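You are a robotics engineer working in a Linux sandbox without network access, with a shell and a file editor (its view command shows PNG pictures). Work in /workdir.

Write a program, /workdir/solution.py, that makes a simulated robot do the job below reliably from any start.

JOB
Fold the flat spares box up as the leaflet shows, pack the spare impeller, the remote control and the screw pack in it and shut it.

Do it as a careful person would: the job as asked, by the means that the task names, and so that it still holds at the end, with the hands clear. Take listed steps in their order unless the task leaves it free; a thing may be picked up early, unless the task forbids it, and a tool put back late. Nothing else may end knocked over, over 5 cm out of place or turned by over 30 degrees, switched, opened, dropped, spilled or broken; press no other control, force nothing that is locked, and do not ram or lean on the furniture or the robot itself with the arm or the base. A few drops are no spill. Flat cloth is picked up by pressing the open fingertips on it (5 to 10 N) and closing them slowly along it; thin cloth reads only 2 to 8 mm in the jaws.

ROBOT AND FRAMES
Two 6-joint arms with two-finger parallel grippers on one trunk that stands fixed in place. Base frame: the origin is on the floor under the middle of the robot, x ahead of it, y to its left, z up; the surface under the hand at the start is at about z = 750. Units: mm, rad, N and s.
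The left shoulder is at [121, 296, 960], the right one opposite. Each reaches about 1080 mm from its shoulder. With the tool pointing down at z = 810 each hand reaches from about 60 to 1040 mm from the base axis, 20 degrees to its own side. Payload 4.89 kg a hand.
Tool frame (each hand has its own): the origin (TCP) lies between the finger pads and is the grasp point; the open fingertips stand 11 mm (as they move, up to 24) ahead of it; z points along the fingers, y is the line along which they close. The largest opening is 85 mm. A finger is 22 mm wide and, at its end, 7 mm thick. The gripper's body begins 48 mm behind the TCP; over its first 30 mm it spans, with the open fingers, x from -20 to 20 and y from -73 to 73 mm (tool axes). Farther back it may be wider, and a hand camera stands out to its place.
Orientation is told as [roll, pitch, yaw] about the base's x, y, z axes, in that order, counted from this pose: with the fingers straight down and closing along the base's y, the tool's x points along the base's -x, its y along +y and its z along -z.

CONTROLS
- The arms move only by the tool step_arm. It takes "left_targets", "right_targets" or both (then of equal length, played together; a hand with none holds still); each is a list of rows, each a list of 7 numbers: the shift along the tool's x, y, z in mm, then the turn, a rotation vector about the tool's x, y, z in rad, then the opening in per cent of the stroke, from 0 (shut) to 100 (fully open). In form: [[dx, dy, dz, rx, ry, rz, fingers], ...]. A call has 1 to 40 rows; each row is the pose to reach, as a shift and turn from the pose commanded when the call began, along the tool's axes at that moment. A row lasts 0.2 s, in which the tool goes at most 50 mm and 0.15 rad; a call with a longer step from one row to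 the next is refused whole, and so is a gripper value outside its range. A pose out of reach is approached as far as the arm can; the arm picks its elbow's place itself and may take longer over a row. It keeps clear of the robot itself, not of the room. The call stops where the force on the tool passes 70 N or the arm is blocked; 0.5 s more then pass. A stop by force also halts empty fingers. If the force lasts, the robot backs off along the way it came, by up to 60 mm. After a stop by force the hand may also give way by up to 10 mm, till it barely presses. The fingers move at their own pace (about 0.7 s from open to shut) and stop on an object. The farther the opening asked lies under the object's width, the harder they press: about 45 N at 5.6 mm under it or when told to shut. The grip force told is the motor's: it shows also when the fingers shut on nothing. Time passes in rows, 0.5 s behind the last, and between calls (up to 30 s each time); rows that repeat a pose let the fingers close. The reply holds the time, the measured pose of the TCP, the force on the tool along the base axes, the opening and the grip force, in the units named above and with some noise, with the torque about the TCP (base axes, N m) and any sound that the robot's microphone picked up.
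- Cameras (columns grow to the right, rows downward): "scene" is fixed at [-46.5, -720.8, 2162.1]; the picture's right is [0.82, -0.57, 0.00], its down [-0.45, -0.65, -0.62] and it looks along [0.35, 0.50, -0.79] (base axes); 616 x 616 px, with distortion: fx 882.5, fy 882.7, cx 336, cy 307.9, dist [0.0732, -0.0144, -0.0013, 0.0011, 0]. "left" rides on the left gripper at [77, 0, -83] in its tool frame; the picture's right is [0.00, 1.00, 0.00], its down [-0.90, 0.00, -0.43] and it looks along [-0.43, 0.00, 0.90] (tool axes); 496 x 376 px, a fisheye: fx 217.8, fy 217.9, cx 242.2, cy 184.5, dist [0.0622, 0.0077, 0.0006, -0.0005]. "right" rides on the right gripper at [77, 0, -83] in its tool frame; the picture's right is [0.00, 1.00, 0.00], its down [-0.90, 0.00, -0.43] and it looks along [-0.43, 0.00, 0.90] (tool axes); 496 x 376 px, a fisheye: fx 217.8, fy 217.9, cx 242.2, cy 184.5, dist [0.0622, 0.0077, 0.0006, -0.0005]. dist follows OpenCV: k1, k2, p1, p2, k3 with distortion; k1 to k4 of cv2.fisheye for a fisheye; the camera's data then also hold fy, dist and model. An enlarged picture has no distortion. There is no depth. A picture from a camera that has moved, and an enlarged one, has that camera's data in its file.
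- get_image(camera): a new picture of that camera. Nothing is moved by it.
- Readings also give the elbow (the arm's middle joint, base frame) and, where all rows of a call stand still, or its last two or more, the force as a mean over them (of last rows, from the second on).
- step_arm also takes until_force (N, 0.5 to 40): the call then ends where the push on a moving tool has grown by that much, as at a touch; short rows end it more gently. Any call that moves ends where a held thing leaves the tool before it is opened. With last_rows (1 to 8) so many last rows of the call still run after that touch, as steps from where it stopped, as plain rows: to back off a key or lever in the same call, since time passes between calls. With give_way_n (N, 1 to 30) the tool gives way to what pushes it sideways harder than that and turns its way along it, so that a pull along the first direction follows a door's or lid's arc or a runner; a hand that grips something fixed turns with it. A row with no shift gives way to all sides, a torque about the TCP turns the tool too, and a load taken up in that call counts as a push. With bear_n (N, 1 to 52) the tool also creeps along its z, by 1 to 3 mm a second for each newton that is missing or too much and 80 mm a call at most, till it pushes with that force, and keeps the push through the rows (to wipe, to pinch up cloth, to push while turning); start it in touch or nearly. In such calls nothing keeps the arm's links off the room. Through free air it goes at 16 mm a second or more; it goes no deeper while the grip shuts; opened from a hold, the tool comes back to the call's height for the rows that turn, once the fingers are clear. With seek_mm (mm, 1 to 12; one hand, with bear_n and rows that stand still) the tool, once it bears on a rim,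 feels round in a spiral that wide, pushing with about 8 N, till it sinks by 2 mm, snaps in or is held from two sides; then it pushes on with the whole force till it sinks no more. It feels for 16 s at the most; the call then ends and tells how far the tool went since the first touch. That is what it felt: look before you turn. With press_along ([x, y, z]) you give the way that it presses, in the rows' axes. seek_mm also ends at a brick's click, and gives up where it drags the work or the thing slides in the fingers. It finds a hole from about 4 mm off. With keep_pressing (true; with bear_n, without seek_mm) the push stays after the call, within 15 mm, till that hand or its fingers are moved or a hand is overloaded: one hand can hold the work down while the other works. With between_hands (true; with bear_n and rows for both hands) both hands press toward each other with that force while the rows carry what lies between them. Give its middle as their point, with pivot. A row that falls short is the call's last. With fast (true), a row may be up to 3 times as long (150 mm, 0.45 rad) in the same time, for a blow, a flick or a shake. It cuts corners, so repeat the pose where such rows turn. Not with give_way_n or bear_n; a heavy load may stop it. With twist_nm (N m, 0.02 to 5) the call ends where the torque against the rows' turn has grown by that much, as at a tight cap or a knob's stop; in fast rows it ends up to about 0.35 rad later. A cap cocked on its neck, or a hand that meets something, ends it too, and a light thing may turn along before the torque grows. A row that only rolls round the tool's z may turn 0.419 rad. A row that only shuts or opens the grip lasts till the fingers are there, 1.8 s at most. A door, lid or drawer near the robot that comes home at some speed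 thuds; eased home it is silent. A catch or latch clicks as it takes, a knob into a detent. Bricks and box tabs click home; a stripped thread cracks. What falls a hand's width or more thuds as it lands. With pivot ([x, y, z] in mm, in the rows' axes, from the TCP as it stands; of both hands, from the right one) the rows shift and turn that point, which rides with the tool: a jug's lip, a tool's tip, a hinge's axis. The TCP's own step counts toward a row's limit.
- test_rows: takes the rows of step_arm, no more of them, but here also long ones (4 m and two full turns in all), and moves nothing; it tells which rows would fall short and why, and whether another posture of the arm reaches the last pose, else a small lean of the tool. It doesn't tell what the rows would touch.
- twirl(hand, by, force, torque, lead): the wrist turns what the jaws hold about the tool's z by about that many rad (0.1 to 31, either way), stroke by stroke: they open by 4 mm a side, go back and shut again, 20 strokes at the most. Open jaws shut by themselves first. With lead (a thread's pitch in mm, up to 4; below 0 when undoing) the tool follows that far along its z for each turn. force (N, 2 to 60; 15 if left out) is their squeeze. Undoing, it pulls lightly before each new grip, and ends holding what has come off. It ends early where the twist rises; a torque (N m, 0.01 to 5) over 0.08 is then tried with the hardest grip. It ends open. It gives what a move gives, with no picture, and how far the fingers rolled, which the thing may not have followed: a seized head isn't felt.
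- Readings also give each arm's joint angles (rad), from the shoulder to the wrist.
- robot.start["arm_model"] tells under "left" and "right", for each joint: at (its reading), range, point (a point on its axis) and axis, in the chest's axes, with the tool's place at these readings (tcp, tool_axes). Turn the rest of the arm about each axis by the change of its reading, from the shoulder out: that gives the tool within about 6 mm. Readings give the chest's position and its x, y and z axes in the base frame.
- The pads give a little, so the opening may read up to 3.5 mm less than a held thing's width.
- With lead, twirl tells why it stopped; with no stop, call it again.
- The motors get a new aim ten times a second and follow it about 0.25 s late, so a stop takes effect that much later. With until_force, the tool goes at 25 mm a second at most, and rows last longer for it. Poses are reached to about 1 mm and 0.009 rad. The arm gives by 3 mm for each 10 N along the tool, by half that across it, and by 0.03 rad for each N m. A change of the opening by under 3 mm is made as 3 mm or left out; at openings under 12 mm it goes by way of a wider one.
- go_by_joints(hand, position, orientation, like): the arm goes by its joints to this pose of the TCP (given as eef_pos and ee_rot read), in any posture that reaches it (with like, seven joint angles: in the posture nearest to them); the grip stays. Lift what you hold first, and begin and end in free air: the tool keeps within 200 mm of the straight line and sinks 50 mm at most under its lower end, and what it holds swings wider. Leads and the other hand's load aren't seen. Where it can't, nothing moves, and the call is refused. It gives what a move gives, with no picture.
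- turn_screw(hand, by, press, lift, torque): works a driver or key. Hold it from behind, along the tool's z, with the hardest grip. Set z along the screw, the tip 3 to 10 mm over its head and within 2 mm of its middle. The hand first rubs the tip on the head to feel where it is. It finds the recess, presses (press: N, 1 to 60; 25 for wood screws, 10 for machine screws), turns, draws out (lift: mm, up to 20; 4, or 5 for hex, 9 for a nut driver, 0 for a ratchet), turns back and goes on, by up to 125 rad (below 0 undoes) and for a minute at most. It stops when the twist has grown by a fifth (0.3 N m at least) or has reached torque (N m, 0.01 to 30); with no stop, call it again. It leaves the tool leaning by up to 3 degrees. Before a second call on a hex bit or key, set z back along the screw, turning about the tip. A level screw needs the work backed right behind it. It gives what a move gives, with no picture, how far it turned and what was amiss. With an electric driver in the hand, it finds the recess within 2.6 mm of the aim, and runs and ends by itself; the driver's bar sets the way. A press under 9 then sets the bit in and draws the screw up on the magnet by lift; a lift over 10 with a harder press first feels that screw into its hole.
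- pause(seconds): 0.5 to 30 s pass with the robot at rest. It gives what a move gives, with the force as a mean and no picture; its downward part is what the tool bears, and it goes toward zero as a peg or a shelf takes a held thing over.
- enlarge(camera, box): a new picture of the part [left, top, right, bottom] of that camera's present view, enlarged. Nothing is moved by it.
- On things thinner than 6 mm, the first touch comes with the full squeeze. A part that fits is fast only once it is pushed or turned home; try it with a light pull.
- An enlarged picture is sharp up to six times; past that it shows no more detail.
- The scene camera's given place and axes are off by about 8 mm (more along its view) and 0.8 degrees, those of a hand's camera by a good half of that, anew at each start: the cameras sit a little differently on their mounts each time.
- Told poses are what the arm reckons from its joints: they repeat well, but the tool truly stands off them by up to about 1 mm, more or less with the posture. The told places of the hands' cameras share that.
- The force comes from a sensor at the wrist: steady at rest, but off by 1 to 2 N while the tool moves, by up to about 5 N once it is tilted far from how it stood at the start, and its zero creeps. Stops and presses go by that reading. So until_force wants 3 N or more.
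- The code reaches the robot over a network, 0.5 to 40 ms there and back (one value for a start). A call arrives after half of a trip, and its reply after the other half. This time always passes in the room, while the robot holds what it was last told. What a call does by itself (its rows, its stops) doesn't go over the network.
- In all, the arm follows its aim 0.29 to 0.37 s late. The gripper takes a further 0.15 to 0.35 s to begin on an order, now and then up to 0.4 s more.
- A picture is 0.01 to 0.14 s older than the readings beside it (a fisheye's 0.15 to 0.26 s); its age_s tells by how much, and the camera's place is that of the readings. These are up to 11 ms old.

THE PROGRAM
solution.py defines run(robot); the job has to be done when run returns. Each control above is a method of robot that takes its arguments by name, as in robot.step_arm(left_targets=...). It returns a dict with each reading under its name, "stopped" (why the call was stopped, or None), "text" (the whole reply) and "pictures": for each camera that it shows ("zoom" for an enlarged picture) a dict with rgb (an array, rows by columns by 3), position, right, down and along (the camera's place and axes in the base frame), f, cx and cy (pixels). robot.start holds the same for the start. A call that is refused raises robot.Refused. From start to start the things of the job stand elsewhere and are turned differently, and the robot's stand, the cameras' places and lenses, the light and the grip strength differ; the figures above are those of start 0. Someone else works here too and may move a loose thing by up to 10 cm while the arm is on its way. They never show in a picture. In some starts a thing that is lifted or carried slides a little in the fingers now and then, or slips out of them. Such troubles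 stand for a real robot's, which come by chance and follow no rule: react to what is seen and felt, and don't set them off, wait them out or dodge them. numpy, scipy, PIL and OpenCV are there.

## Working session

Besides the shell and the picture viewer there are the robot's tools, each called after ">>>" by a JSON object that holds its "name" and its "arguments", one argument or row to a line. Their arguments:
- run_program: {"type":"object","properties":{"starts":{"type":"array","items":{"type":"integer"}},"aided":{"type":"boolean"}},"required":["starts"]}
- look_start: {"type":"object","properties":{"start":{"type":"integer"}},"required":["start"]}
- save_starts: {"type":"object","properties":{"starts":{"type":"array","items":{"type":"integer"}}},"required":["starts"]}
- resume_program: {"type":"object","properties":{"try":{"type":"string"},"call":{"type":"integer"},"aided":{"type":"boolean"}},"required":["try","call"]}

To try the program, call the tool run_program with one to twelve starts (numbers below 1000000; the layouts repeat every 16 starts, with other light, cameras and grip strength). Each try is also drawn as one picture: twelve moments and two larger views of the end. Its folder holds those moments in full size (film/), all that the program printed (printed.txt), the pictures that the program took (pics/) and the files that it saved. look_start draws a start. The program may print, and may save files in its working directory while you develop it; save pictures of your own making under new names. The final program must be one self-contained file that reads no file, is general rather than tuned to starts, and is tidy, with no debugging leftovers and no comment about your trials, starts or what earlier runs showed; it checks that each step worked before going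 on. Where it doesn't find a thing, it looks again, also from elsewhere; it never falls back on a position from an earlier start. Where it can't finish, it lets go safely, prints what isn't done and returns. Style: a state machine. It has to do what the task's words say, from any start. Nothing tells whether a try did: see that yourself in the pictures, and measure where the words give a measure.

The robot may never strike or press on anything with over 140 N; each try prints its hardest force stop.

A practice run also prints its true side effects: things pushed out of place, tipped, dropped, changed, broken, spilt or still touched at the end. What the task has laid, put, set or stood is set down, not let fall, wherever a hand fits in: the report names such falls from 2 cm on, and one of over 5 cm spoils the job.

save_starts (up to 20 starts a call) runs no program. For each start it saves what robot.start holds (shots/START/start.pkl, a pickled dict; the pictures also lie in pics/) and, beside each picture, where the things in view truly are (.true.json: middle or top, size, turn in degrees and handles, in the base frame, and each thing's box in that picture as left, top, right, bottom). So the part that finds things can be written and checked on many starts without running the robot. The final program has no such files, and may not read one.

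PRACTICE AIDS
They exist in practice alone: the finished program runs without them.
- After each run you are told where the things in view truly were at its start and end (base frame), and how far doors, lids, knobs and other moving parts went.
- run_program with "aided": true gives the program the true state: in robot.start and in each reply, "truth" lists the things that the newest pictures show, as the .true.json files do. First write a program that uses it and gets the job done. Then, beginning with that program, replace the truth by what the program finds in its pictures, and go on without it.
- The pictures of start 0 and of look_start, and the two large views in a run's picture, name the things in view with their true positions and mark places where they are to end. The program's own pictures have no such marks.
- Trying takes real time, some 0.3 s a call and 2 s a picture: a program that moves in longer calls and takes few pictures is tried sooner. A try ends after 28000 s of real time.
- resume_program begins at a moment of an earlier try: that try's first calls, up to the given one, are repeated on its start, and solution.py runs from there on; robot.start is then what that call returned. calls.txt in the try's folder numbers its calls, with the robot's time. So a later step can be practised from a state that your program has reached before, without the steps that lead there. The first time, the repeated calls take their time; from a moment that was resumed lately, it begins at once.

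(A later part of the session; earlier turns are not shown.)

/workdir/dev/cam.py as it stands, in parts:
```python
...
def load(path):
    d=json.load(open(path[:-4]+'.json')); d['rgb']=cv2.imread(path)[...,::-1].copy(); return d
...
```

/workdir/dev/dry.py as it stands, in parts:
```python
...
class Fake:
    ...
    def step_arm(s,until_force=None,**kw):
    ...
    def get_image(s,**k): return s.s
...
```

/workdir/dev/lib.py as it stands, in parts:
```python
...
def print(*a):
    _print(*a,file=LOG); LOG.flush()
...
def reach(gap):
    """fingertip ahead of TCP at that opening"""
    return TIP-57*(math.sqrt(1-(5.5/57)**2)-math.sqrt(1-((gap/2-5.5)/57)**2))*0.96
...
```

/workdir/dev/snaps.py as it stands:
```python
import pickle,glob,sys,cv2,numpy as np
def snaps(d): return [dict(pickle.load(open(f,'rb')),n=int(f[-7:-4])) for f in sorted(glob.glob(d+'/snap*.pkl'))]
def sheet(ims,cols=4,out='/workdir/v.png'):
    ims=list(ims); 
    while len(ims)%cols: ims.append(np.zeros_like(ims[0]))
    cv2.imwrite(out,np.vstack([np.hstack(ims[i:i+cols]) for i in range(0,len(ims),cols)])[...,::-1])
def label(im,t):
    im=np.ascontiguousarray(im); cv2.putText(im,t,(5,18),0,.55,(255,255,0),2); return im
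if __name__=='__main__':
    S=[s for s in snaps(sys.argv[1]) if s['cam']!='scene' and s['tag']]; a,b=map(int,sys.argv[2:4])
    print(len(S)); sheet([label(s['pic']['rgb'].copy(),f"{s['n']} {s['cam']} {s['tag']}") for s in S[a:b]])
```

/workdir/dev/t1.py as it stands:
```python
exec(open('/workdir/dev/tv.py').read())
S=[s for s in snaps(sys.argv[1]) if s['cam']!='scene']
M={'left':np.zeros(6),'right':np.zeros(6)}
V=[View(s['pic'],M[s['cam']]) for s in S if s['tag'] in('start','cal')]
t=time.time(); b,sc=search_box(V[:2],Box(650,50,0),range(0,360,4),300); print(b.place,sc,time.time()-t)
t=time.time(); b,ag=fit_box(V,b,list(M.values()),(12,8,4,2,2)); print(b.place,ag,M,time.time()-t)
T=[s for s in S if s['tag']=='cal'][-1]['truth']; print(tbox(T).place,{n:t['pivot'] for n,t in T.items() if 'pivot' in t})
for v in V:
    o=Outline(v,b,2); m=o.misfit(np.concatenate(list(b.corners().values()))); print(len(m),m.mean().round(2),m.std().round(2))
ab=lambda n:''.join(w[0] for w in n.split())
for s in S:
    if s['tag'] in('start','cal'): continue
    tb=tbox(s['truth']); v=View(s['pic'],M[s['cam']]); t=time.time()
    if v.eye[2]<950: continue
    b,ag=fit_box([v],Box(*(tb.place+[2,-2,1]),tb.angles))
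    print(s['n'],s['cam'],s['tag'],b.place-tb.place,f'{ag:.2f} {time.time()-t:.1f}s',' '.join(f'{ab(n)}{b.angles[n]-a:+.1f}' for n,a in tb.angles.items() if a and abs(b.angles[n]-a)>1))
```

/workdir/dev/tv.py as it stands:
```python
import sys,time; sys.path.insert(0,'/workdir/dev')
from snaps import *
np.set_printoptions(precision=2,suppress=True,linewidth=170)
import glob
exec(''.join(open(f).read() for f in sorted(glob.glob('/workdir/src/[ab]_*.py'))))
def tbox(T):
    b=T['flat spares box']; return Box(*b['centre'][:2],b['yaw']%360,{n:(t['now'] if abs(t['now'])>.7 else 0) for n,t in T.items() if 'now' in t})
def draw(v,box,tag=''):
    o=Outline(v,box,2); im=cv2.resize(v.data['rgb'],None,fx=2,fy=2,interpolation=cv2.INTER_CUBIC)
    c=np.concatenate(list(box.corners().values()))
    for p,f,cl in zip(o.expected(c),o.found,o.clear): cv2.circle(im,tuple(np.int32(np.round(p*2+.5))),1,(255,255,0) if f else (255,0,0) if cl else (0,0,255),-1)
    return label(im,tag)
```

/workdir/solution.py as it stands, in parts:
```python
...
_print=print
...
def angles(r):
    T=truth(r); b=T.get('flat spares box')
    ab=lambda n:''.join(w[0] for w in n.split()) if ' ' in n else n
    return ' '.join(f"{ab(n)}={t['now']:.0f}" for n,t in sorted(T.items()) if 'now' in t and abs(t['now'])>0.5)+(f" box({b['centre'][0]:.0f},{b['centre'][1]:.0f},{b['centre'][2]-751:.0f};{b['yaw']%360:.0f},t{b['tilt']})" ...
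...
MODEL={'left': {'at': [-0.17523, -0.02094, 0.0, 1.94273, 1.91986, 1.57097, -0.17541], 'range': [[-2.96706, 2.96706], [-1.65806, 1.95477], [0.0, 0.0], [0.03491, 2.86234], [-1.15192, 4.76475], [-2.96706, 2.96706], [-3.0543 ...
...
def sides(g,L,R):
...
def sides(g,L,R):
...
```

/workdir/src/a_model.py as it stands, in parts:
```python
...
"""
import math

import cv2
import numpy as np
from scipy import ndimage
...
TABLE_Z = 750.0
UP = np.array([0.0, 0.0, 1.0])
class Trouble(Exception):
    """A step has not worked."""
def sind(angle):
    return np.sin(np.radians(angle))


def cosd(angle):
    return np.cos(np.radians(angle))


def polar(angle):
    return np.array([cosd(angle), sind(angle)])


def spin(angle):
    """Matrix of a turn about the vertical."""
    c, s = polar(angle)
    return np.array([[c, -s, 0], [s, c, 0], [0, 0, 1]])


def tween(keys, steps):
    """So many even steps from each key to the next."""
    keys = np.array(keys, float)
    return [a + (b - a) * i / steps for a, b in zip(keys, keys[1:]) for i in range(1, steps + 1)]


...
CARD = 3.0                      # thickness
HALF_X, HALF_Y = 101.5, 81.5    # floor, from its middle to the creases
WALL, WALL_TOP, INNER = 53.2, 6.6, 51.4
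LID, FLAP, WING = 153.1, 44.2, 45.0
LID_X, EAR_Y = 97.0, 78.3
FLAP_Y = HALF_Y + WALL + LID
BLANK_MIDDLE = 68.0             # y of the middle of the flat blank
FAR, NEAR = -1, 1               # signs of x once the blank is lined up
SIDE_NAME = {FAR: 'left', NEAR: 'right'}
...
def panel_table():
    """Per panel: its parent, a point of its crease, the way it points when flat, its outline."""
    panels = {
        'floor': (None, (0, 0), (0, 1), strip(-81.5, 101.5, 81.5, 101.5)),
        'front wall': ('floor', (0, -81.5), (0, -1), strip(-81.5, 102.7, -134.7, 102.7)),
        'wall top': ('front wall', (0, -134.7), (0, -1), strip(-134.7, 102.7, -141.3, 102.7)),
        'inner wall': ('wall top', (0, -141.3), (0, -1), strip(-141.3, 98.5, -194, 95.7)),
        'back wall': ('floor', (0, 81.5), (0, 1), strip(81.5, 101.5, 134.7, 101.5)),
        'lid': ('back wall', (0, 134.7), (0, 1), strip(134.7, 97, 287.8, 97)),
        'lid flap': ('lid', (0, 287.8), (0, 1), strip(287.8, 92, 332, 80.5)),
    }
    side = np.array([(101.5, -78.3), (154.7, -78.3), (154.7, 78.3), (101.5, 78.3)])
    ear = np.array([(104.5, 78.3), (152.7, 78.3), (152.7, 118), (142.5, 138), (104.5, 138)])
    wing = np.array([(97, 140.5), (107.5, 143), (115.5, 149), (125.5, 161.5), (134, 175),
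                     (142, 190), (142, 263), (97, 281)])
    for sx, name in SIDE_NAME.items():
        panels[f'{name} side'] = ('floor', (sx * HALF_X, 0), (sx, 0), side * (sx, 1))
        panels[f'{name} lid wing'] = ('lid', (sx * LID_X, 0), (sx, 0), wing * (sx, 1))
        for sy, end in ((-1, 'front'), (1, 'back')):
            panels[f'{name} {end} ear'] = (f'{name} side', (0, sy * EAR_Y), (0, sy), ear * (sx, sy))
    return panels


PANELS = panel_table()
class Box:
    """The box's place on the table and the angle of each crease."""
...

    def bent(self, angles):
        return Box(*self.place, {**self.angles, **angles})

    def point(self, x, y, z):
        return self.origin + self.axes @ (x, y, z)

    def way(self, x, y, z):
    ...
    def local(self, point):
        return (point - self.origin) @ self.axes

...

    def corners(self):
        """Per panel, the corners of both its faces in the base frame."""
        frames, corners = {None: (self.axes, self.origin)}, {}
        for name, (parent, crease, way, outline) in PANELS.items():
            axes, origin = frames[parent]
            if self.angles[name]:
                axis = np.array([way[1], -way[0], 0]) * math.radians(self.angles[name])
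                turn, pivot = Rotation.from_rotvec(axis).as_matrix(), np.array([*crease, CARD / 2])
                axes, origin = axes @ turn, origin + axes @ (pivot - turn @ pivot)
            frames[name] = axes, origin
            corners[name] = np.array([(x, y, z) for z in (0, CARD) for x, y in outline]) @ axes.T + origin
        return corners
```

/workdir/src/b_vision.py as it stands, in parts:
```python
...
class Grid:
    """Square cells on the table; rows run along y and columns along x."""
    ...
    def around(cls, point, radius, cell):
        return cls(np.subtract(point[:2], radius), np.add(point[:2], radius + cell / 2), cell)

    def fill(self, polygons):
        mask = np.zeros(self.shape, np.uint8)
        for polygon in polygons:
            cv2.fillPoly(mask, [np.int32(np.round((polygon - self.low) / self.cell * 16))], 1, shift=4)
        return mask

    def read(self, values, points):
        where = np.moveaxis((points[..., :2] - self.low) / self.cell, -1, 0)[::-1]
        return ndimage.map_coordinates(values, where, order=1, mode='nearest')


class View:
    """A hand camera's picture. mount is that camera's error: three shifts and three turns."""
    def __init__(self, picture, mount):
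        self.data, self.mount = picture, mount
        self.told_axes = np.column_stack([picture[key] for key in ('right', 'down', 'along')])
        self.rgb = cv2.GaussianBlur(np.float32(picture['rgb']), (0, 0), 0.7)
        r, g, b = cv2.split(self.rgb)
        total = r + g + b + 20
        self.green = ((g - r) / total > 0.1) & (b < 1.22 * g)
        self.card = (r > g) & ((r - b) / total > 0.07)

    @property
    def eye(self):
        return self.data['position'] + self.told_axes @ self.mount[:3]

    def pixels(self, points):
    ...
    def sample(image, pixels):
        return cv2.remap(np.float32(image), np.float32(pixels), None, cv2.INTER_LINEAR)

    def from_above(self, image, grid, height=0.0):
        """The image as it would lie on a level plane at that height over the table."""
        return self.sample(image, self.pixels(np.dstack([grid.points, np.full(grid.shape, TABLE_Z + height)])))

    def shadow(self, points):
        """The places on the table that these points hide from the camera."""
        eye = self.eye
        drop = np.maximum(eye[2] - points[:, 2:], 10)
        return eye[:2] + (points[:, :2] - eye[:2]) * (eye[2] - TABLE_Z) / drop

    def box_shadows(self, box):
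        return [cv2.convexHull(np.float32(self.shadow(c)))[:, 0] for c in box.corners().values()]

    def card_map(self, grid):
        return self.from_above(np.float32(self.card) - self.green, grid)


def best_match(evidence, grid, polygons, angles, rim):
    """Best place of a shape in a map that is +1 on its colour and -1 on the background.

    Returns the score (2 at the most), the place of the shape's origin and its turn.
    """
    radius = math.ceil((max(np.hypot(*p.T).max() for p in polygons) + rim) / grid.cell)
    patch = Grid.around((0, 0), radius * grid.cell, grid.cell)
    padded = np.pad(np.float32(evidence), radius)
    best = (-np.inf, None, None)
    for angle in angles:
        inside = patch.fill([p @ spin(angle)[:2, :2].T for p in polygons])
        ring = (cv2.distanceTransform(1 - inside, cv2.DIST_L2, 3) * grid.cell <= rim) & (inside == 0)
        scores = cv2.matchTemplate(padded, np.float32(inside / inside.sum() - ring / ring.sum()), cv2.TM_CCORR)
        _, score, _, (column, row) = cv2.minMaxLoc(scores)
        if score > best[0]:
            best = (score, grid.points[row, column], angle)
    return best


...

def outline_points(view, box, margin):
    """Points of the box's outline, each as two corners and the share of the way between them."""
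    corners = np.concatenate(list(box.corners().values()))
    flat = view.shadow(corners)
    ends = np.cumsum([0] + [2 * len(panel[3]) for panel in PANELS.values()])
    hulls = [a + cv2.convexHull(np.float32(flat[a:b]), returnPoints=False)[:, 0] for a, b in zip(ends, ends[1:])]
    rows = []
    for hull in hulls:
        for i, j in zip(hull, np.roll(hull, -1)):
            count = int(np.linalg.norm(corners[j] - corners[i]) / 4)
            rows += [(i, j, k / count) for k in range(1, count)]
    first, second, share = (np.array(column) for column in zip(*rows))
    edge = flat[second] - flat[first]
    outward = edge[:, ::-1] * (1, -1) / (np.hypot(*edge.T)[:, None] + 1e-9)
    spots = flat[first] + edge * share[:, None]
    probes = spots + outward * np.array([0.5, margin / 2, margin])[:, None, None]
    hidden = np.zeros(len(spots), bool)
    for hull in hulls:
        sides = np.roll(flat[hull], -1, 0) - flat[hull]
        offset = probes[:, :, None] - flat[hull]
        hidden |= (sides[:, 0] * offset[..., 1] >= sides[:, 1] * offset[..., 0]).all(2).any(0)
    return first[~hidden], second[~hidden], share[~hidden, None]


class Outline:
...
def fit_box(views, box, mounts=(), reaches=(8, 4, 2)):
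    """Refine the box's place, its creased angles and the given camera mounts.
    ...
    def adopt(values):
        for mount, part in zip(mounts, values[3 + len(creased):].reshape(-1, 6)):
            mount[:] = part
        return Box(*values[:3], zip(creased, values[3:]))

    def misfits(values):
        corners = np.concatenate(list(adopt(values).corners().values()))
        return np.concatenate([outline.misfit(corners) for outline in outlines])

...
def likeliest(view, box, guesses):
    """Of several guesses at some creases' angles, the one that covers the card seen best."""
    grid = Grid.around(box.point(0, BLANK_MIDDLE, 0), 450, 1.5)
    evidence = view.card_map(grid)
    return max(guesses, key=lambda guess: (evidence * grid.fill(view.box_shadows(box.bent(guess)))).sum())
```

```bash
cd /workdir && python3 - <<'E'
s=open('src/a_model.py').read()
s=s.replace("import math\n","import math\nfrom itertools import product\nfrom typing import NamedTuple\n")
s=s.replace('''    def bent(self, angles):
        return Box(*self.place, {**self.angles, **angles})
''','''    def bent(self, angles):
        return Box(*self.place, {**self.angles, **angles})

    def moved(self, place):
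        return Box(*place, self.angles)
''')
s+='''# ---------------------------------------------------------------- the spares

class Spare(NamedTuple):
    """A thing to pack. In its own frame the fingers close along x."""
    name: str
    colours: dict       # how much each colour speaks for it
    pieces: list        # corners of its convex pieces
    symmetry: int       # the turn after which it looks the same
    width: float        # between the fingers
    opening: float      # of the fingers as they come down round it
    grip: tuple         # x and height of the fingertips' middle
    spot: tuple         # its place in the box

    def placed(self, place):
        return [piece @ spin(place[2]).T + (*place[:2], TABLE_Z) for piece in self.pieces]


def block(x, y, z):
    return np.array(list(product((-x / 2, x / 2), (-y / 2, y / 2), (0, z))))


HUB = np.array([(*14.5 * polar(angle), z) for angle in range(0, 360, 30) for z in (0, 20)])
BLADE = np.array([(14, 5, 17), (35, 21, 19), (43, 22.5, 19), (50, 15, 16), (52.5, -4, 10),
                  (48.5, -14.5, 6), (42.5, -20.5, 3), (31, -23, 1), (11, -10.5, 3)])
SPARES = (
    # The impeller is taken between its hub and the tip of the blade opposite.
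    Spare('spare impeller', {'orange': 1}, [HUB] + [BLADE @ spin(angle).T for angle in (0, 120, 240)],
          120, 72, 85, (15.5, 5), (-34, -12)),
    Spare('remote control', {'white': 1, 'blue': -1}, [block(36, 80, 17)], 180, 36, 52, (0, 6), (44, 36)),
    Spare('screw pack', {'blue': 1, 'white': 0.5}, [block(38, 55, 20)], 180, 38, 54, (0, 7), (55, -24)),
)


'''
open('src/a_model.py','w').write(s)
s=open('src/b_vision.py').read()
s=s.replace('''        total = r + g + b + 20
        self.green = ((g - r) / total > 0.1) & (b < 1.22 * g)
        self.card = (r > g) & ((r - b) / total > 0.07)
''','''        total, bright = r + g + b + 20, self.rgb.max(2)
        self.blue = (b > 1.14 * g) & (b - r > 0.12 * total)
        self.green = (g - r > 0.1 * total) & ~self.blue
        self.orange = (r > 1.42 * g) & (r - b > 0.3 * total)
        self.card = (r > g) & (r - b > 0.08 * total) & ~self.orange
        self.white = (np.ptp(self.rgb, axis=2) < 0.22 * bright) & (bright > 70) & ~self.card
''')
s=s.replace('''    def from_above(self, image, grid, height=0.0):
        """The image as it would lie on a level plane at that height over the table."""
        return self.sample(image, self.pixels(np.dstack([grid.points, np.full(grid.shape, TABLE_Z + height)])))
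''','''    def from_above(self, image, grid):
        """The image as it lies on the table."""
        return self.sample(image, self.pixels(np.dstack([grid.points, np.full(grid.shape, TABLE_Z)])))
''')
s=s.replace('''    def box_shadows(self, box):
        return [cv2.convexHull(np.float32(self.shadow(c)))[:, 0] for c in box.corners().values()]
''','''    def shadows(self, pieces):
        return [cv2.convexHull(np.float32(self.shadow(piece)))[:, 0] for piece in pieces]
''')
a=s.index('def best_match'); b=s.index('def outline_points')
s=s[:a]+'''def best_match(evidence, grid, view, pieces_at, around, turns, rim):
    """Best place (x, y, turn) of a thing in a map that is +1 on its colour and -1 off it.

    pieces_at gives its pieces for a place; they are drawn as the view would show them at
    the spot `around`. Also returns the score, 2 at the most.
    """
    padded, best = None, (None, -np.inf)
    for turn in turns:
        shape = [shadow - around for shadow in view.shadows(pieces_at((*around, turn)))]
        radius = math.ceil((max(np.abs(polygon).max() for polygon in shape) + rim) / grid.cell)
        inside = Grid.around((0, 0), radius * grid.cell, grid.cell).fill(shape)
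        ring = (cv2.distanceTransform(1 - inside, cv2.DIST_L2, 3) * grid.cell <= rim) & (inside == 0)
        scores = cv2.matchTemplate(np.pad(np.float32(evidence), radius),
                                   np.float32(inside / inside.sum() - ring / ring.sum()), cv2.TM_CCORR)
        _, score, _, (column, row) = cv2.minMaxLoc(scores)
        if score > best[1]:
            best = np.array([*grid.points[row, column], turn]), score
    return best


def search_box(views, box, turns, radius):
    """Coarse place of the box, folded as it is, within a radius of where it is taken to be."""
    grid = Grid.around(box.origin, radius + 300, 4)
    evidence = np.clip(sum(view.card_map(grid) for view in views), -1, 1)
    place, _ = best_match(evidence, grid, views[0], lambda place: box.moved(place).pieces(),
                          box.origin[:2], box.yaw + np.array(turns), 16)
    return box.moved((*place[:2], place[2] % 360))


def find_spare(view, spare, region):
    """The spare's place (x, y, turn) within a grid, or None if the view doesn't show it."""
    image = sum(weight * getattr(view, colour) for colour, weight in spare.colours.items()) - 1.0 * (view.green | view.card)
    place, grid, turns = view.eye, region, np.arange(0, spare.symmetry, 10)
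    for step in (10, 1.5, None):
        place, score = best_match(view.from_above(image, grid), grid, view, spare.placed, place[:2], turns, 7)
        if step:
            grid, turns = Grid.around(place, 100, 1), place[2] + step * np.arange(-6, 7)
    return place if score > 1.35 else None


'''+s[b:]
s=s.replace("    padded, best = None, (None, -np.inf)\n","    best = None, -np.inf\n")
s=s.replace("np.concatenate(list(box.corners().values()))","np.concatenate(box.pieces())").replace("np.concatenate(list(adopt(values).corners().values()))","np.concatenate(adopt(values).pieces())")
s=s.replace("view.box_shadows(box.bent(guess))","view.shadows(box.bent(guess).pieces())")
s+='''class Room:
    """The table's edges and what stands on it: wherever no view shows green or the blank."""

    LEAFLET_SLOPE, LEAFLET_HEIGHT = 0.5, 280

    def __init__(self, views, blank):
        self.grid = grid = Grid((150, -760), (1350, 760), 4)
        xs, ys = grid.points[0, :, 0], grid.points[:, 0, 1]
        free = ndimage.binary_dilation(grid.fill([p[:len(p) // 2, :2] for p in blank.pieces()]), iterations=3)
        for view in views:
            free |= view.from_above(view.green, grid) > 0.6
        free = ndimage.binary_opening(free, np.ones((2, 2)))
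        self.near = np.median(xs[free[np.abs(ys) < 300].argmax(1)])
        middle = free[:, (xs > self.near + 80) & (xs < self.near + 400)]
        self.wall = np.median(ys[::-1][middle[::-1].argmax(0)])
        gaps = ~middle[::-1] & (ys[::-1, None] < -350)
        self.right = np.median(np.where(gaps.any(0), ys[::-1][gaps.argmax(0)], ys[0]))
        rows = (ys > self.right + 30) & (ys < self.wall - 30)
        bulky = ndimage.binary_opening(~free, np.ones((19, 19))) & (xs > self.near + 400)
        self.row_y, self.row_end = ys[rows], xs[bulky[rows].argmax(1)]
        self.far = self.row_end.max()
        self.spacing = ndimage.distance_transform_edt(free | (xs < self.near + 20)) * grid.cell
        self.top = Grid((self.near, self.right), (self.far, self.wall), 3)

    def clearance(self, beads):
        """Least distance of these balls from the side wall, the back wall and the leaflet."""
        x, y, z, radius = beads.T
        beside = np.abs(y[:, None] - self.row_y) < radius[:, None] + 4
        foot = np.where(beside, self.row_end, np.inf).min(1)
        leaflet = foot + self.LEAFLET_SLOPE * (z - TABLE_Z) - x - 1.1 * radius
        leaflet = np.maximum(leaflet, z - radius - TABLE_Z - self.LEAFLET_HEIGHT)
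        return min(leaflet.min(), (self.far - x - radius).min(), (self.wall + 8 - y - radius).min())


'''
open('src/b_vision.py','w').write(s)
s=open('src/a_model.py').read()
s=s.replace('''    def corners(self):
        """Per panel, the corners of both its faces in the base frame."""
        frames, corners = {None: (self.axes, self.origin)}, {}''','''    def pieces(self):
        """Per panel, the corners of both its faces in the base frame."""
        frames, pieces = {None: (self.axes, self.origin)}, []''').replace('''            corners[name] = np.array([(x, y, z) for z in (0, CARD) for x, y in outline]) @ axes.T + origin
        return corners''','''            pieces.append(np.array([(x, y, z) for z in (0, CARD) for x, y in outline]) @ axes.T + origin)
        return pieces''')
open('src/a_model.py','w').write(s)
for f in ('dev/tv.py','dev/t1.py'):
    s=open(f).read().replace("np.concatenate(list(box.corners().values()))","np.concatenate(box.pieces())").replace("np.concatenate(list(b.corners().values()))","np.concatenate(b.pieces())").replace("b,sc=search_box","sc=0; b=search_box"); open(f,'w').write(s)
E
cat > src/c_robot.py <<'E'
# ---------------------------------------------------------------- moving

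FINGERS_DOWN = np.diag([-1.0, 1.0, -1.0])
STROKE = 85.0
FINGER_HALF = 11.0      # half a finger's width


def attitude(stance):
    """Tool axes for a stance: the heading of the hand's camera, the hand's lean toward x and y."""
    heading, lean_x, lean_y = stance
    lean = Rotation.from_rotvec(np.radians([-lean_y, lean_x, 0])).as_matrix()
    return lean @ spin(heading - 180) @ FINGERS_DOWN


def tip_ahead(gap):
    """How far the fingertips stand ahead of the TCP; they swing back as they open."""
    return 23.6 - 0.96 * (math.sqrt(57 ** 2 - 5.5 ** 2) - math.sqrt(57 ** 2 - (gap / 2 - 5.5) ** 2))


class Pose(NamedTuple):
    """The middle between the fingertips, the stance and the opening. None keeps what was."""
    tip: np.ndarray = None
    stance: np.ndarray = None
    gap: float = None

    def frame(self):
        axes = attitude(self.stance)
        return self.tip - axes[:, 2] * tip_ahead(self.gap), axes

    def raised(self, height):
        return self._replace(tip=self.tip + height * UP)


class Arm:
    """One arm's kinematics, and its bulk as balls."""

    JOINTS = [0, 1, 3, 4, 5, 6]     # the readings that belong to a joint

    def __init__(self, model, chest):
        self.zero = np.array(model['at'])[self.JOINTS]
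        self.points = np.array(model['point'], float)[self.JOINTS] + chest
        self.axes = np.array(model['axis'], float)[self.JOINTS]
        self.axes /= np.linalg.norm(self.axes, axis=1)[:, None]
        self.tcp = np.array(model['tcp'], float) + chest
        self.tool = Rotation.from_matrix(np.array(model['tool_axes']).T).as_matrix()

    def forward(self, joints):
        turn, shift, points, axes = np.eye(3), np.zeros(3), [], []
        turns = Rotation.from_rotvec(self.axes * (joints - self.zero)[:, None]).as_matrix()
        for point, axis, own in zip(self.points, self.axes, turns):
            points.append(turn @ point + shift)
            axes.append(turn @ axis)
            shift, turn = shift + turn @ (point - own @ point), turn @ own
        return np.array(points), np.array(axes), turn @ self.tcp + shift, turn @ self.tool

    def solve(self, joints, pose):
        """The joint angles for a pose, starting from those given, or None if it is out of reach."""
        goal, goal_axes = pose.frame()
        for _ in range(30):
            points, axes, tcp, tool = self.forward(joints)
            error = np.append(goal - tcp, 300 * Rotation.from_matrix(goal_axes @ tool.T).as_rotvec())
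            if np.linalg.norm(error) < 0.5:
                return joints if abs(joints[5]) < 3.03 and abs(points[3] - points[1]).any() else None
            jacobian = np.vstack([np.cross(axes, tcp - points).T, 300 * axes.T])
            step = np.linalg.solve(jacobian.T @ jacobian + 25 * np.eye(6), jacobian.T @ error)
            joints = joints + step * min(1, 0.3 / np.abs(step).max())
        return None

    def beads(self, joints, gap):
        """Rows of x, y, z and radius."""
        def unit(vector):
            return vector / np.linalg.norm(vector)

        p, _, tcp, tool = self.forward(joints)
        x, y, z = tool.T
        wrist, elbow = tcp - 242 * z, p[2] + 138 * unit(p[1] - p[0])
        links, knuckles, pad = y * (45 + gap / 8), y * (12 + gap / 2), y * (3 + gap / 2)
        rods = [(p[1], elbow, 55), (elbow, p[2], 62), (p[2], p[3], 45),
                (p[3] - 15 * unit(p[4] - p[3]), p[4], 45), (p[4] - 15 * unit(wrist - p[4]), wrist, 45),
                (wrist - 15 * z, tcp - 125 * z, 43),
                (tcp - 120 * z + 30 * x, tcp - 99 * z + 80 * x, 22),
                (tcp - 112 * z - 42 * x, tcp - 92 * z - 42 * x, 18),
                (tcp - 70 * z - links, tcp - 70 * z + links, 24),
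                (tcp - 30 * z - knuckles, tcp - 30 * z + knuckles, 19),
                (tcp - 20 * z + pad, tcp + 8 * z + pad, 12), (tcp - 20 * z - pad, tcp + 8 * z - pad, 12)]
        return np.concatenate([np.linspace((*a, radius), (*b, radius), 12) for a, b, radius in rods])


class Hand:
    """One hand and the pose that it was last sent to."""

    def __init__(self, rig, name, lowest_heading):
        self.rig, self.name, self.lowest_heading = rig, name, lowest_heading
        self.arm = Arm(rig.reply['arm_model'][name], np.array(rig.reply['chest position'], float))
        self.mount = np.zeros(6)
        self.pose = Pose(gap=min(STROKE, self.reading('opening')))
        self.sync()

    def reading(self, key):
        return np.array(self.rig.reply[f'{self.name}_{key}'], float)

    @property
    def force(self):
        return self.reading('force')

    @property
    def joints(self):
        return self.reading('joint angles')[Arm.JOINTS]

    def measured(self):
        axes = Rotation.from_euler('xyz', self.reading('ee_rot')).as_matrix() @ FINGERS_DOWN
        back = -axes[:, 2]
        lean = back[:2] * math.degrees(math.acos(min(1, back[2]))) / max(1e-9, math.hypot(*back[:2]))
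        turn = axes @ attitude((180, *lean)).T
        upright = Rotation.from_rotvec(np.radians([-lean[1], lean[0], 0])).as_matrix().T @ axes[:, 0]
        heading = (math.degrees(math.atan2(upright[1], upright[0])) - self.lowest_heading) % 360 + self.lowest_heading
        return Pose(self.reading('eef_pos') - back * tip_ahead(self.pose.gap), np.array([heading, *lean]), self.pose.gap)

    def sync(self):
        """Take the pose measured as the one commanded, as the robot does after a stop."""
        self.pose = self.measured()

    def path(self, *ways, speed=40, turn=7, dwell=0):
        """One pose for each row: straight from way point to way point, then standing still."""
        now, rows = self.pose, []
        for way in ways:
            way = way if isinstance(way, Pose) else Pose(way)
            goal = Pose(*(old if new is None else np.array(new, float) for old, new in zip(now, way)))
            length = max(np.linalg.norm(goal.tip - now.tip) / speed, np.linalg.norm(goal.stance - now.stance) / turn)
            count = max(1, math.ceil(length - 1e-6))
            rows += [Pose(*(a + (b - a) * i / count for a, b in zip(now, goal))) for i in range(1, count + 1)]
            now = goal
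        return rows + [now] * dwell

    def go(self, *ways, **pace):
        self.rig.play({self: self.path(*ways, **pace)})

    def touch(self, *ways, force=3, speed=2):
        """Move until the hand meets something; tells whether it did."""
        return not self.rig.play({self: self.path(*ways, speed=speed)}, until_force=force)

    def press(self, force):
        """Bear straight down, and go on doing so while the other hand works."""
        down = attitude(self.pose.stance).T @ -UP
        self.rig.play({self: self.path(dwell=2)}, bear_n=force, keep_pressing=True, press_along=down.tolist())

    def let_up(self, shift=110 * UP):
        self.go(self.pose.tip + shift)
        self.sync()

    def look(self):
        self.rig.pause(0.5)
        return View(self.rig.robot.get_image(camera=self.name)['pictures'][self.name], self.mount)


class Rig:
    """Both hands. Each move is first checked against the other arm and the room."""

    def __init__(self, robot):
        self.robot, self.reply, self.room, self.clicks = robot, robot.start, None, 0
        self.left, self.right = Hand(self, 'left', -50), Hand(self, 'right', 35)

    def pause(self, seconds):
        self.reply = self.robot.pause(seconds=seconds)

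    def clearances(self, beads):
        a, b = beads.values()
        apart = np.linalg.norm(a[:, None, :3] - b[:, :3], axis=2) - a[:, None, 3] - b[:, 3]
        return np.array([apart.min(), *(self.room.clearance(own) if self.room else np.inf for own in (a, b))])

    def objection(self, paths):
        """Why the hands can't follow these paths, or None."""
        joints = {hand: hand.joints for hand in (self.left, self.right)}
        beads = {hand: hand.arm.beads(joints[hand], hand.pose.gap) for hand in joints}
        least = np.minimum(self.clearances(beads) - 2, 3)
        count = max(map(len, paths.values()))
        for i in sorted({*range(0, count, 3), count - 1}):
            for hand, path in paths.items():
                pose = path[min(i, len(path) - 1)]
                joints[hand] = hand.arm.solve(joints[hand], pose)
                if joints[hand] is None:
                    return f'a place is out of the {hand.name} hand\'s reach'
                beads[hand] = hand.arm.beads(joints[hand], pose.gap)
            if (self.clearances(beads) < least).any():
                return 'an arm would come too near the other, a wall or the leaflet'
        return None

    def play(self, paths, **options):
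        """Run the paths together. Tells whether they ran to their end, or met the touch asked for."""
        objection = self.objection(paths)
        if objection:
            raise Trouble(objection)
        count = max(map(len, paths.values()))
        size = math.ceil(count / math.ceil(count / 40))
        for first in range(0, count, size):
            part = {hand: (path + path[-1:] * count)[first:min(first + size, count)] for hand, path in paths.items()}
            targets = {f'{hand.name}_targets': self.rows(hand.pose, poses) for hand, poses in part.items()}
            try:
                self.reply = self.robot.step_arm(**targets, **options)
            except self.robot.Refused as refusal:
                raise Trouble(f'a move was refused: {refusal}') from refusal
            stopped = self.reply['stopped']
            self.clicks += self.reply['text'].count('click')
            for hand, poses in part.items():
                hand.pose = poses[-1]
                if stopped or 'bear_n' in options:
                    hand.sync()
            if stopped and 'as was asked' not in stopped:
                raise Trouble(stopped)
            if stopped:
                return False
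        return True

    @staticmethod
    def rows(start, poses):
        origin, axes = start.frame()
        rows = []
        for pose in poses:
            tcp, tool = pose.frame()
            turn = Rotation.from_matrix(axes.T @ tool).as_rotvec()
            rows.append([*((tcp - origin) @ axes).tolist(), *turn.tolist(), min(100.0, float(pose.gap) * 100 / STROKE)])
        return rows


E
python3 - <<'E'
s=open('/workdir/src/c_robot.py').read()
s=s.replace("return joints if abs(joints[5]) < 3.03 and abs(points[3] - points[1]).any() else None","return joints if abs(joints[5]) < 3.03 else None").replace("        turn = axes @ attitude((180, *lean)).T\n","")
open('/workdir/src/c_robot.py','w').write(s)
E
cat > dev/t3.py <<'E'
exec(open('/workdir/dev/tv.py').read())
import json
_bm=best_match; SC=[]
def best_match(*a):
    r=_bm(*a); SC.append(r[1]); return r
for s in range(16):
    d=pickle.load(open(f'shots/{s}/start.pkl','rb')); T={}
    for c in ('scene','left','right'):
        for t in json.load(open(f'shots/{s}/pics/000_{c}.true.json'))['things']: T[t['name']]=t
    M={'left':np.zeros(6),'right':np.zeros(6)}
    V=[View(d['pictures'][c],M[c]) for c in M]
    b=search_box(V,Box(650,50,0),range(0,360,4),300); b,ag=fit_box(V,b,list(M.values()),(12,8,4,2,2))
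    r=Room(V,b); out=[]; t0=time.time()
    for sp,off in zip(SPARES,(12,0,90)):
        for v in V:
            p=find_spare(v,sp,r.top); t=T[sp.name]
            out.append(f'{SC[-1]:.2f}'+('' if p is None else '(%d,%d,%d)'%(*(p[:2]-t['centre'][:2]),(p[2]-t['yaw']-off+sp.symmetry/2)%sp.symmetry-sp.symmetry/2)))
        out.append('|')
    print(s,r.near,r.wall,r.right,r.far,r.row_end.min(),*out,f'{time.time()-t0:.1f}s')
E
python3 dev/t3.py
```

```text
0 302.0 672.0 -536.0 1146 842 1.13 1.31 | 1.61(1,-3,0) 1.73(-1,-4,0) | 1.41(1,-4,-1) 1.16 | 0.5s
1 266.0 572.0 -628.0 1086 846 1.33 1.31 | 1.37(1,0,-6) 1.56(3,1,1) | 1.54(-1,1,1) 1.44(0,0,2) | 0.5s
2 342.0 572.0 -628.0 1186 950 1.44(-1,-8,-3) 1.37(2,-9,0) | 1.60(1,-3,2) 1.71(1,-1,0) | 1.27 1.04 | 0.5s
3 338.0 624.0 -580.0 1190 910 1.31 0.38 | 1.71(-2,-1,0) 1.74(-1,-2,1) | 1.61(-1,-1,3) 1.28 | 0.5s
4 338.0 572.0 -628.0 1202 822 1.27 0.57 | 1.78(-2,-2,1) 1.65(-2,0,1) | 1.11 1.05 | 0.5s
5 286.0 676.0 -528.0 1138 878 1.26 1.14 | 1.63(-3,1,0) 1.68(-4,0,-1) | 1.53(-4,0,-4) 1.45(-6,-5,14) | 0.5s
6 342.0 572.0 -632.0 1190 906 1.35 1.32 | 1.71(1,-5,0) 1.69(0,-3,0) | 1.18 1.59(1,-4,1) | 0.5s
7 314.0 572.0 -632.0 1142 862 0.82 1.39(0,-11,-2) | 1.69(2,-2,0) 1.69(2,-2,0) | 1.01 1.48(1,-2,0) | 0.5s
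8 334.0 620.0 -584.0 1190 938 1.42(-11,-1,-1) 1.29 | 1.52(-4,-4,4) 1.00 | 1.62(-5,-4,-1) 1.55(-5,-4,-4) | 0.5s
9 434.0 572.0 -628.0 1274 150 1.24 0.53 | 1.68(-2,-1,0) 1.69(-2,0,3) | 1.43(-2,-1,-3) 0.87 | 0.5s
10 390.0 576.0 -624.0 1234 1006 1.37(-4,3,1) 0.61 | 1.05 1.69(4,2,0) | 1.55(2,2,2) 1.19 | 0.5s
11 438.0 624.0 -580.0 1274 150 1.33 0.60 | 1.57(3,0,-2) 1.71(2,0,1) | 1.62(1,0,-1) 1.49(2,-2,3) | 0.5s
12 386.0 624.0 -576.0 1234 1010 1.36(-2,2,-1) 1.26 | 1.65(-3,1,0) 1.62(-3,1,-2) | 1.60(-3,2,0) 1.48(-4,2,0) | 0.5s
13 438.0 624.0 -580.0 1274 150 1.38(0,5,0) 1.34 | 1.64(0,1,-1) 1.68(0,1,-1) | 1.57(0,0,0) 1.54(-1,-2,2) | 0.5s
14 366.0 572.0 -628.0 1114 874 1.45(-4,-1,1) 1.24 | 1.62(-4,2,1) 1.66(-4,2,-1) | 1.08 1.01 | 0.5s
15 338.0 572.0 -632.0 1186 962 1.40(-8,-4,-1) 1.13 | 1.70(-1,0,-1) 1.70(-1,-2,0) | 1.08 1.15 | 0.6s
```

```bash
cd /workdir && python3 - <<'E'
s=open('src/b_vision.py').read()
s=s.replace("Grid((150, -760), (1350, 760), 4)","Grid((150, -760), (1500, 760), 4)")
s=s.replace("""        self.orange = (r > 1.42 * g) & (r - b > 0.3 * total)
""","""        self.orange = ndimage.binary_dilation((r > 1.42 * g) & (r - b > 0.3 * total)) & ~self.green
""")
s=s.replace("return place if score > 1.35 else None","return place if score > 1.25 else None")
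open('src/b_vision.py','w').write(s)
s=open('src/a_model.py').read().replace("{'blue': 1, 'white': 0.5}","{'blue': 1, 'white': 0.25}")
open('src/a_model.py','w').write(s)
E
cat > src/d_job.py <<'E'
# ---------------------------------------------------------------- ways of the hands

HOLD_FORCE = 28
PINCH = 7.8     # mm that a fingertip is set past a card edge to lift it by friction, about 18 N


class Edge:
    """The free edge of a panel that lies flat, worked with the pad of the outer finger.

    Places are given by u, the distance out from the crease, and by their height.
    """

    def __init__(self, job, hand, crease, outward, length, heading, gap):
        self.hand, self.box, self.length, self.gap = hand, job.box, length, gap
        self.crease, self.outward = np.array([*crease, 0.0]), np.array([*outward, 0.0])
        self.stance = self.box.stance(heading, *(6.5 * self.outward[:2]))
        closing = attitude(self.stance)[:, 1]
        self.to_middle = -closing * np.sign(closing @ self.box.way(*self.outward)) * gap / 2
        self.felt_u, self.felt_z = 0.0, 0.9

    def at(self, u, z):
        spot = self.crease + self.outward * (u + self.felt_u) + UP * (z + self.felt_z)
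        return Pose(self.box.point(*spot) + self.to_middle, self.stance, self.gap)

    def crack(self, angle):
        """Lift the edge off the table far enough for the crease to yield; end with the finger before it."""
        hand, length = self.hand, self.length
        hand.go(self.at(length + 8, 100), self.at(length + 8, 8))
        if not hand.touch(self.at(length + 8, -6)):
            raise Trouble('the table was not felt')
        self.felt_z = self.box.local(hand.measured().tip - self.to_middle)[2]
        if abs(self.felt_z) > 3:
            raise Trouble('something lies beside the panel')
        free = hand.force
        hand.go(self.at(length + 8, -2), self.at(length - 6, -2), self.at(length - 6, -0.8), speed=3)
        self.felt_u = np.clip((hand.force - free) @ self.box.way(*self.outward) / 2.3 - 6, -6, 4)

        def arc(a):
            return self.at((length - PINCH) * cosd(a) + 1.5 * sind(a), (length - 0.7 * PINCH) * sind(a) - 0.8)

        hand.go(arc(0), dwell=1)
        hand.go(*map(arc, np.arange(3, angle + 1, 3)), dwell=4)
        hand.go(*map(arc, np.arange(angle, 16, -8)), self.at(length + 5, 10), self.at(length + 5, 0.5), speed=10)

    def behind(self, angle):
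        """The finger behind the panel, 10 mm short of its edge."""
        if angle <= 90:
            u = self.length * cosd(angle) + 1.5 * sind(angle) - np.interp(angle, [12, 35, 60], [5, 4, 0])
            return self.at(u, max(0.5, self.length * sind(angle) - 10))
        radius = self.length - 11
        return self.at(radius * cosd(angle) + 1.5 * sind(angle), 1 + radius * sind(angle) - 1.5 * cosd(angle))

    def fold(self, now, over, seconds):
        """Bend the panel from the angle it has now to `over`, and keep it there while the crease sets."""
        hand = self.hand
        if now < 30:
            self.crack(33)
            hand.go(self.behind(12), speed=4, dwell=1)
            hand.go(*map(self.behind, np.linspace(15, 45, 11)))
            first = 49
        else:
            first = min(now - 15, 60)
            hand.go(self.behind(first).raised(70), self.behind(first))
        hand.go(*map(self.behind, np.linspace(first, over, 20)))
        hand.rig.pause(seconds)
        back = max(45, 0.67 * over - 20)
        clear = self.length * cosd(back) + 14
        hand.go(*map(self.behind, np.linspace(over, back, 5)), self.at(clear, self.length - 8), self.at(clear, 110))


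def on_inner_wall(front, curl, radius):
    """y and z on the inner wall's outer face, with the front wall raised and its end curled by so much."""
    point = np.array([-HALF_Y, CARD / 2])
    for length, angle in ((WALL, front), (WALL_TOP, front + curl / 2), (radius, front + curl)):
        point = point + length * polar(180 - angle)
    return point + CARD / 2 * polar(270 - angle)


def on_lid(back, lid, radius):
    """y and z on the lid's outer face, for these angles of the back wall's and the lid's crease."""
    return (HALF_Y, CARD / 2) + WALL * polar(back) + radius * polar(back + lid) + CARD / 2 * polar(back + lid - 90)


def shut_fingers_extent(stance, way):
    """How far the ends of the shut fingers stand out from their middle in that direction."""
    corners = [(sx * x, sy * y, -z) for x, y, z in ((11, 7, 0), (7, 12.5, 6.5)) for sx in (1, -1) for sy in (1, -1)]
    return (np.array(corners) @ attitude(stance).T @ way).max()


def sweep(name, angles, others=()):
    return [{name: angle, **dict(others)} for angle in angles]


# ---------------------------------------------------------------- the job

class Job:
    """The state machine. A state looks at what there is to do, does it and checks the result.

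    A state that fails raises Trouble; the hands then withdraw and the state is entered anew.
    """

    ATTEMPTS = 4

    def __init__(self, robot):
        self.rig = Rig(robot)
        self.left, self.right = self.rig.left, self.rig.right
        self.box, self.held, self.packed = None, None, {}
        self.states = [
            ('finding the flat box', self.survey),
            ('lining the flat box up', self.line_up),
            ('the side walls', self.fold_sides),
            ('the front ears', self.fold_front_ears),
            ('the front wall', self.raise_front_wall),
            ('locking the inner wall', self.lock_inner_wall),
            ('the back ears', self.fold_back_ears),
            ('the lid flap', self.fold_flap),
            ('the lid wings', self.fold_wings),
            ('the back wall', self.raise_back_wall),
            ('packing', self.pack),
            ('shutting the lid', self.shut),
        ]
        self.holder = None

    def run(self):
        state, failures = 0, 0
        while state < len(self.states):
            name, step = self.states[state]
            try:
                if failures and self.box:
                    self.find_box_again()
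                step()
                state, failures = state + 1, 0
            except Trouble as trouble:
                print(f'{name}: {trouble}')
                failures += 1
                self.withdraw()
                if failures == self.ATTEMPTS:
                    print('Not done:', ', '.join(name for name, _ in self.states[state:]))
                    return
        self.withdraw()
        print('The box is folded, packed and shut.')

    # -- shared moves

    def withdraw(self):
        """Set down what is held, and take both hands up and to their own sides."""
        self.holder = None
        moves = [self.put_down] + [lambda hand=hand: self.rise(hand) for hand in (self.left, self.right)]
        moves += [lambda hand=hand, y=y: hand.go(Pose((620, y, 1020), (180, 0, 0), 0))
                  for hand, y in ((self.left, 230), (self.right, -330), (self.left, 230))]
        for move in moves:
            try:
                move()
            except Trouble:
                continue

    @staticmethod
    def rise(hand):
        hand.sync()
        height = hand.pose.tip[2] - TABLE_Z
        if height < 130:
            hand.let_up(-attitude(hand.pose.stance)[:, 2] * 30)
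            hand.let_up(UP * (130 - height))

    def put_down(self):
        if self.held:
            spare, self.held = self.held, None
            self.left.sync()
            if self.gripping():
                self.left.touch(np.append(self.left.pose.tip[:2], TABLE_Z + 2), force=4, speed=4)
            self.left.go(Pose(gap=min(STROKE, spare.width + 12)))

    def hold(self, hand, name, spot, stance):
        """Press the box onto the table at a spot, and leave the hand pressing."""
        if self.holder and self.holder[1] == name:
            return
        self.release()
        target = self.box.point(*spot)
        hand.go(Pose(target + UP * max(50, 110 - spot[2]), stance, 0), target + UP * 12)
        if not hand.touch(target - 8 * UP) or abs(hand.measured().tip[2] - target[2]) > 9:
            raise Trouble('the box is not where it was seen')
        hand.press(HOLD_FORCE)
        self.holder = hand, name

    def hold_floor_back(self):
        self.hold(self.right, 'floor back', (0, 45, 6), self.box.stance(180, 0, 35))

    def hold_wall_top(self):
        spot = (0, -79.5 + FINGER_HALF * cosd(45), 56 + FINGER_HALF * sind(45))
        self.hold(self.left, 'wall top', spot, self.box.stance(90, 0, -45))

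    def release(self):
        if self.holder:
            (hand, _), self.holder = self.holder, None
            hand.let_up()

    def inspect(self, hand, spot, heading=180, guesses=({},)):
        """Look at the box from a spot over it, choose among guesses at its angles and refine them."""
        for shift in ((0, 0, 0), (-25, 0, 45)):
            hand.go(Pose(self.box.point(*np.add(spot, shift)), self.box.stance(heading), 0))
            view = hand.look()
            box, agreement = fit_box([view], self.box.bent(likeliest(view, self.box, guesses)))
            if agreement < 0.85:
                box = search_box([view], box, range(-45, 46, 3), 120)
                box, agreement = fit_box([view], box.bent(likeliest(view, box, guesses)))
            if agreement >= 0.85:
                self.box = box
                return view
        raise Trouble('the box does not look as expected')

    def find_box_again(self):
        self.left.go(Pose(self.box.point(-45, 0, 270), (180, 0, 0), 0))
        view = self.left.look()
        box, agreement = fit_box([view], search_box([view], self.box, range(-45, 46, 3), 120))
        if agreement > 0.6:
            self.box = box
        self.left.go(np.array([620, 230, 1020]))

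    def angle(self, name):
        return self.box.angles[name]

    # -- states

    def survey(self):
        """Look the table over with both hands: find the blank, true the cameras on it, map the room."""
        views = [hand.look() for hand in (self.left, self.right)]
        for left, right in (
                (Pose((700, 330, 1000), (180, 0, 0), 0), Pose((700, 0, 1000), (180, 0, 0), 0)),
                (Pose((800, 340, 980), (180, -15, 0)), Pose((640, 40, 960), (270, 0, -10))),
                (Pose((700, 300, 980), (180, 0, 0)), Pose((700, -330, 1000), (180, 0, 0))),
                (Pose((640, -20, 960), (90, 0, 10)), Pose((640, -380, 980), (220, 0, 0))),
                (Pose((680, 110, 980), (180, 0, 0)), Pose((640, -200, 980), (180, 0, -15)))):
            self.rig.play({self.left: self.left.path(left), self.right: self.right.path(right)})
            views += [hand.look() for hand in (self.left, self.right)]
        blank = search_box(views, Box(650, 50, 0), range(0, 360, 4), 300)
        blank, agreement = fit_box(views, blank, [self.left.mount, self.right.mount], (12, 8, 4, 2, 2))
        if agreement < 0.85:
            raise Trouble('the flat box is not seen clearly')
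        self.box, self.rig.room = blank, Room(views, blank)

    def line_up(self):
        """Slide the blank to where both hands can work on it, its front wall to the robot's left."""
        room = self.rig.room
        goal = Box(min(620, room.row_end.min() - 225), max(-120, room.right + 390), 180)
        for _ in range(4):
            if np.linalg.norm(goal.origin - self.box.origin) < 15 and abs(goal.yaw - self.box.yaw) < 3:
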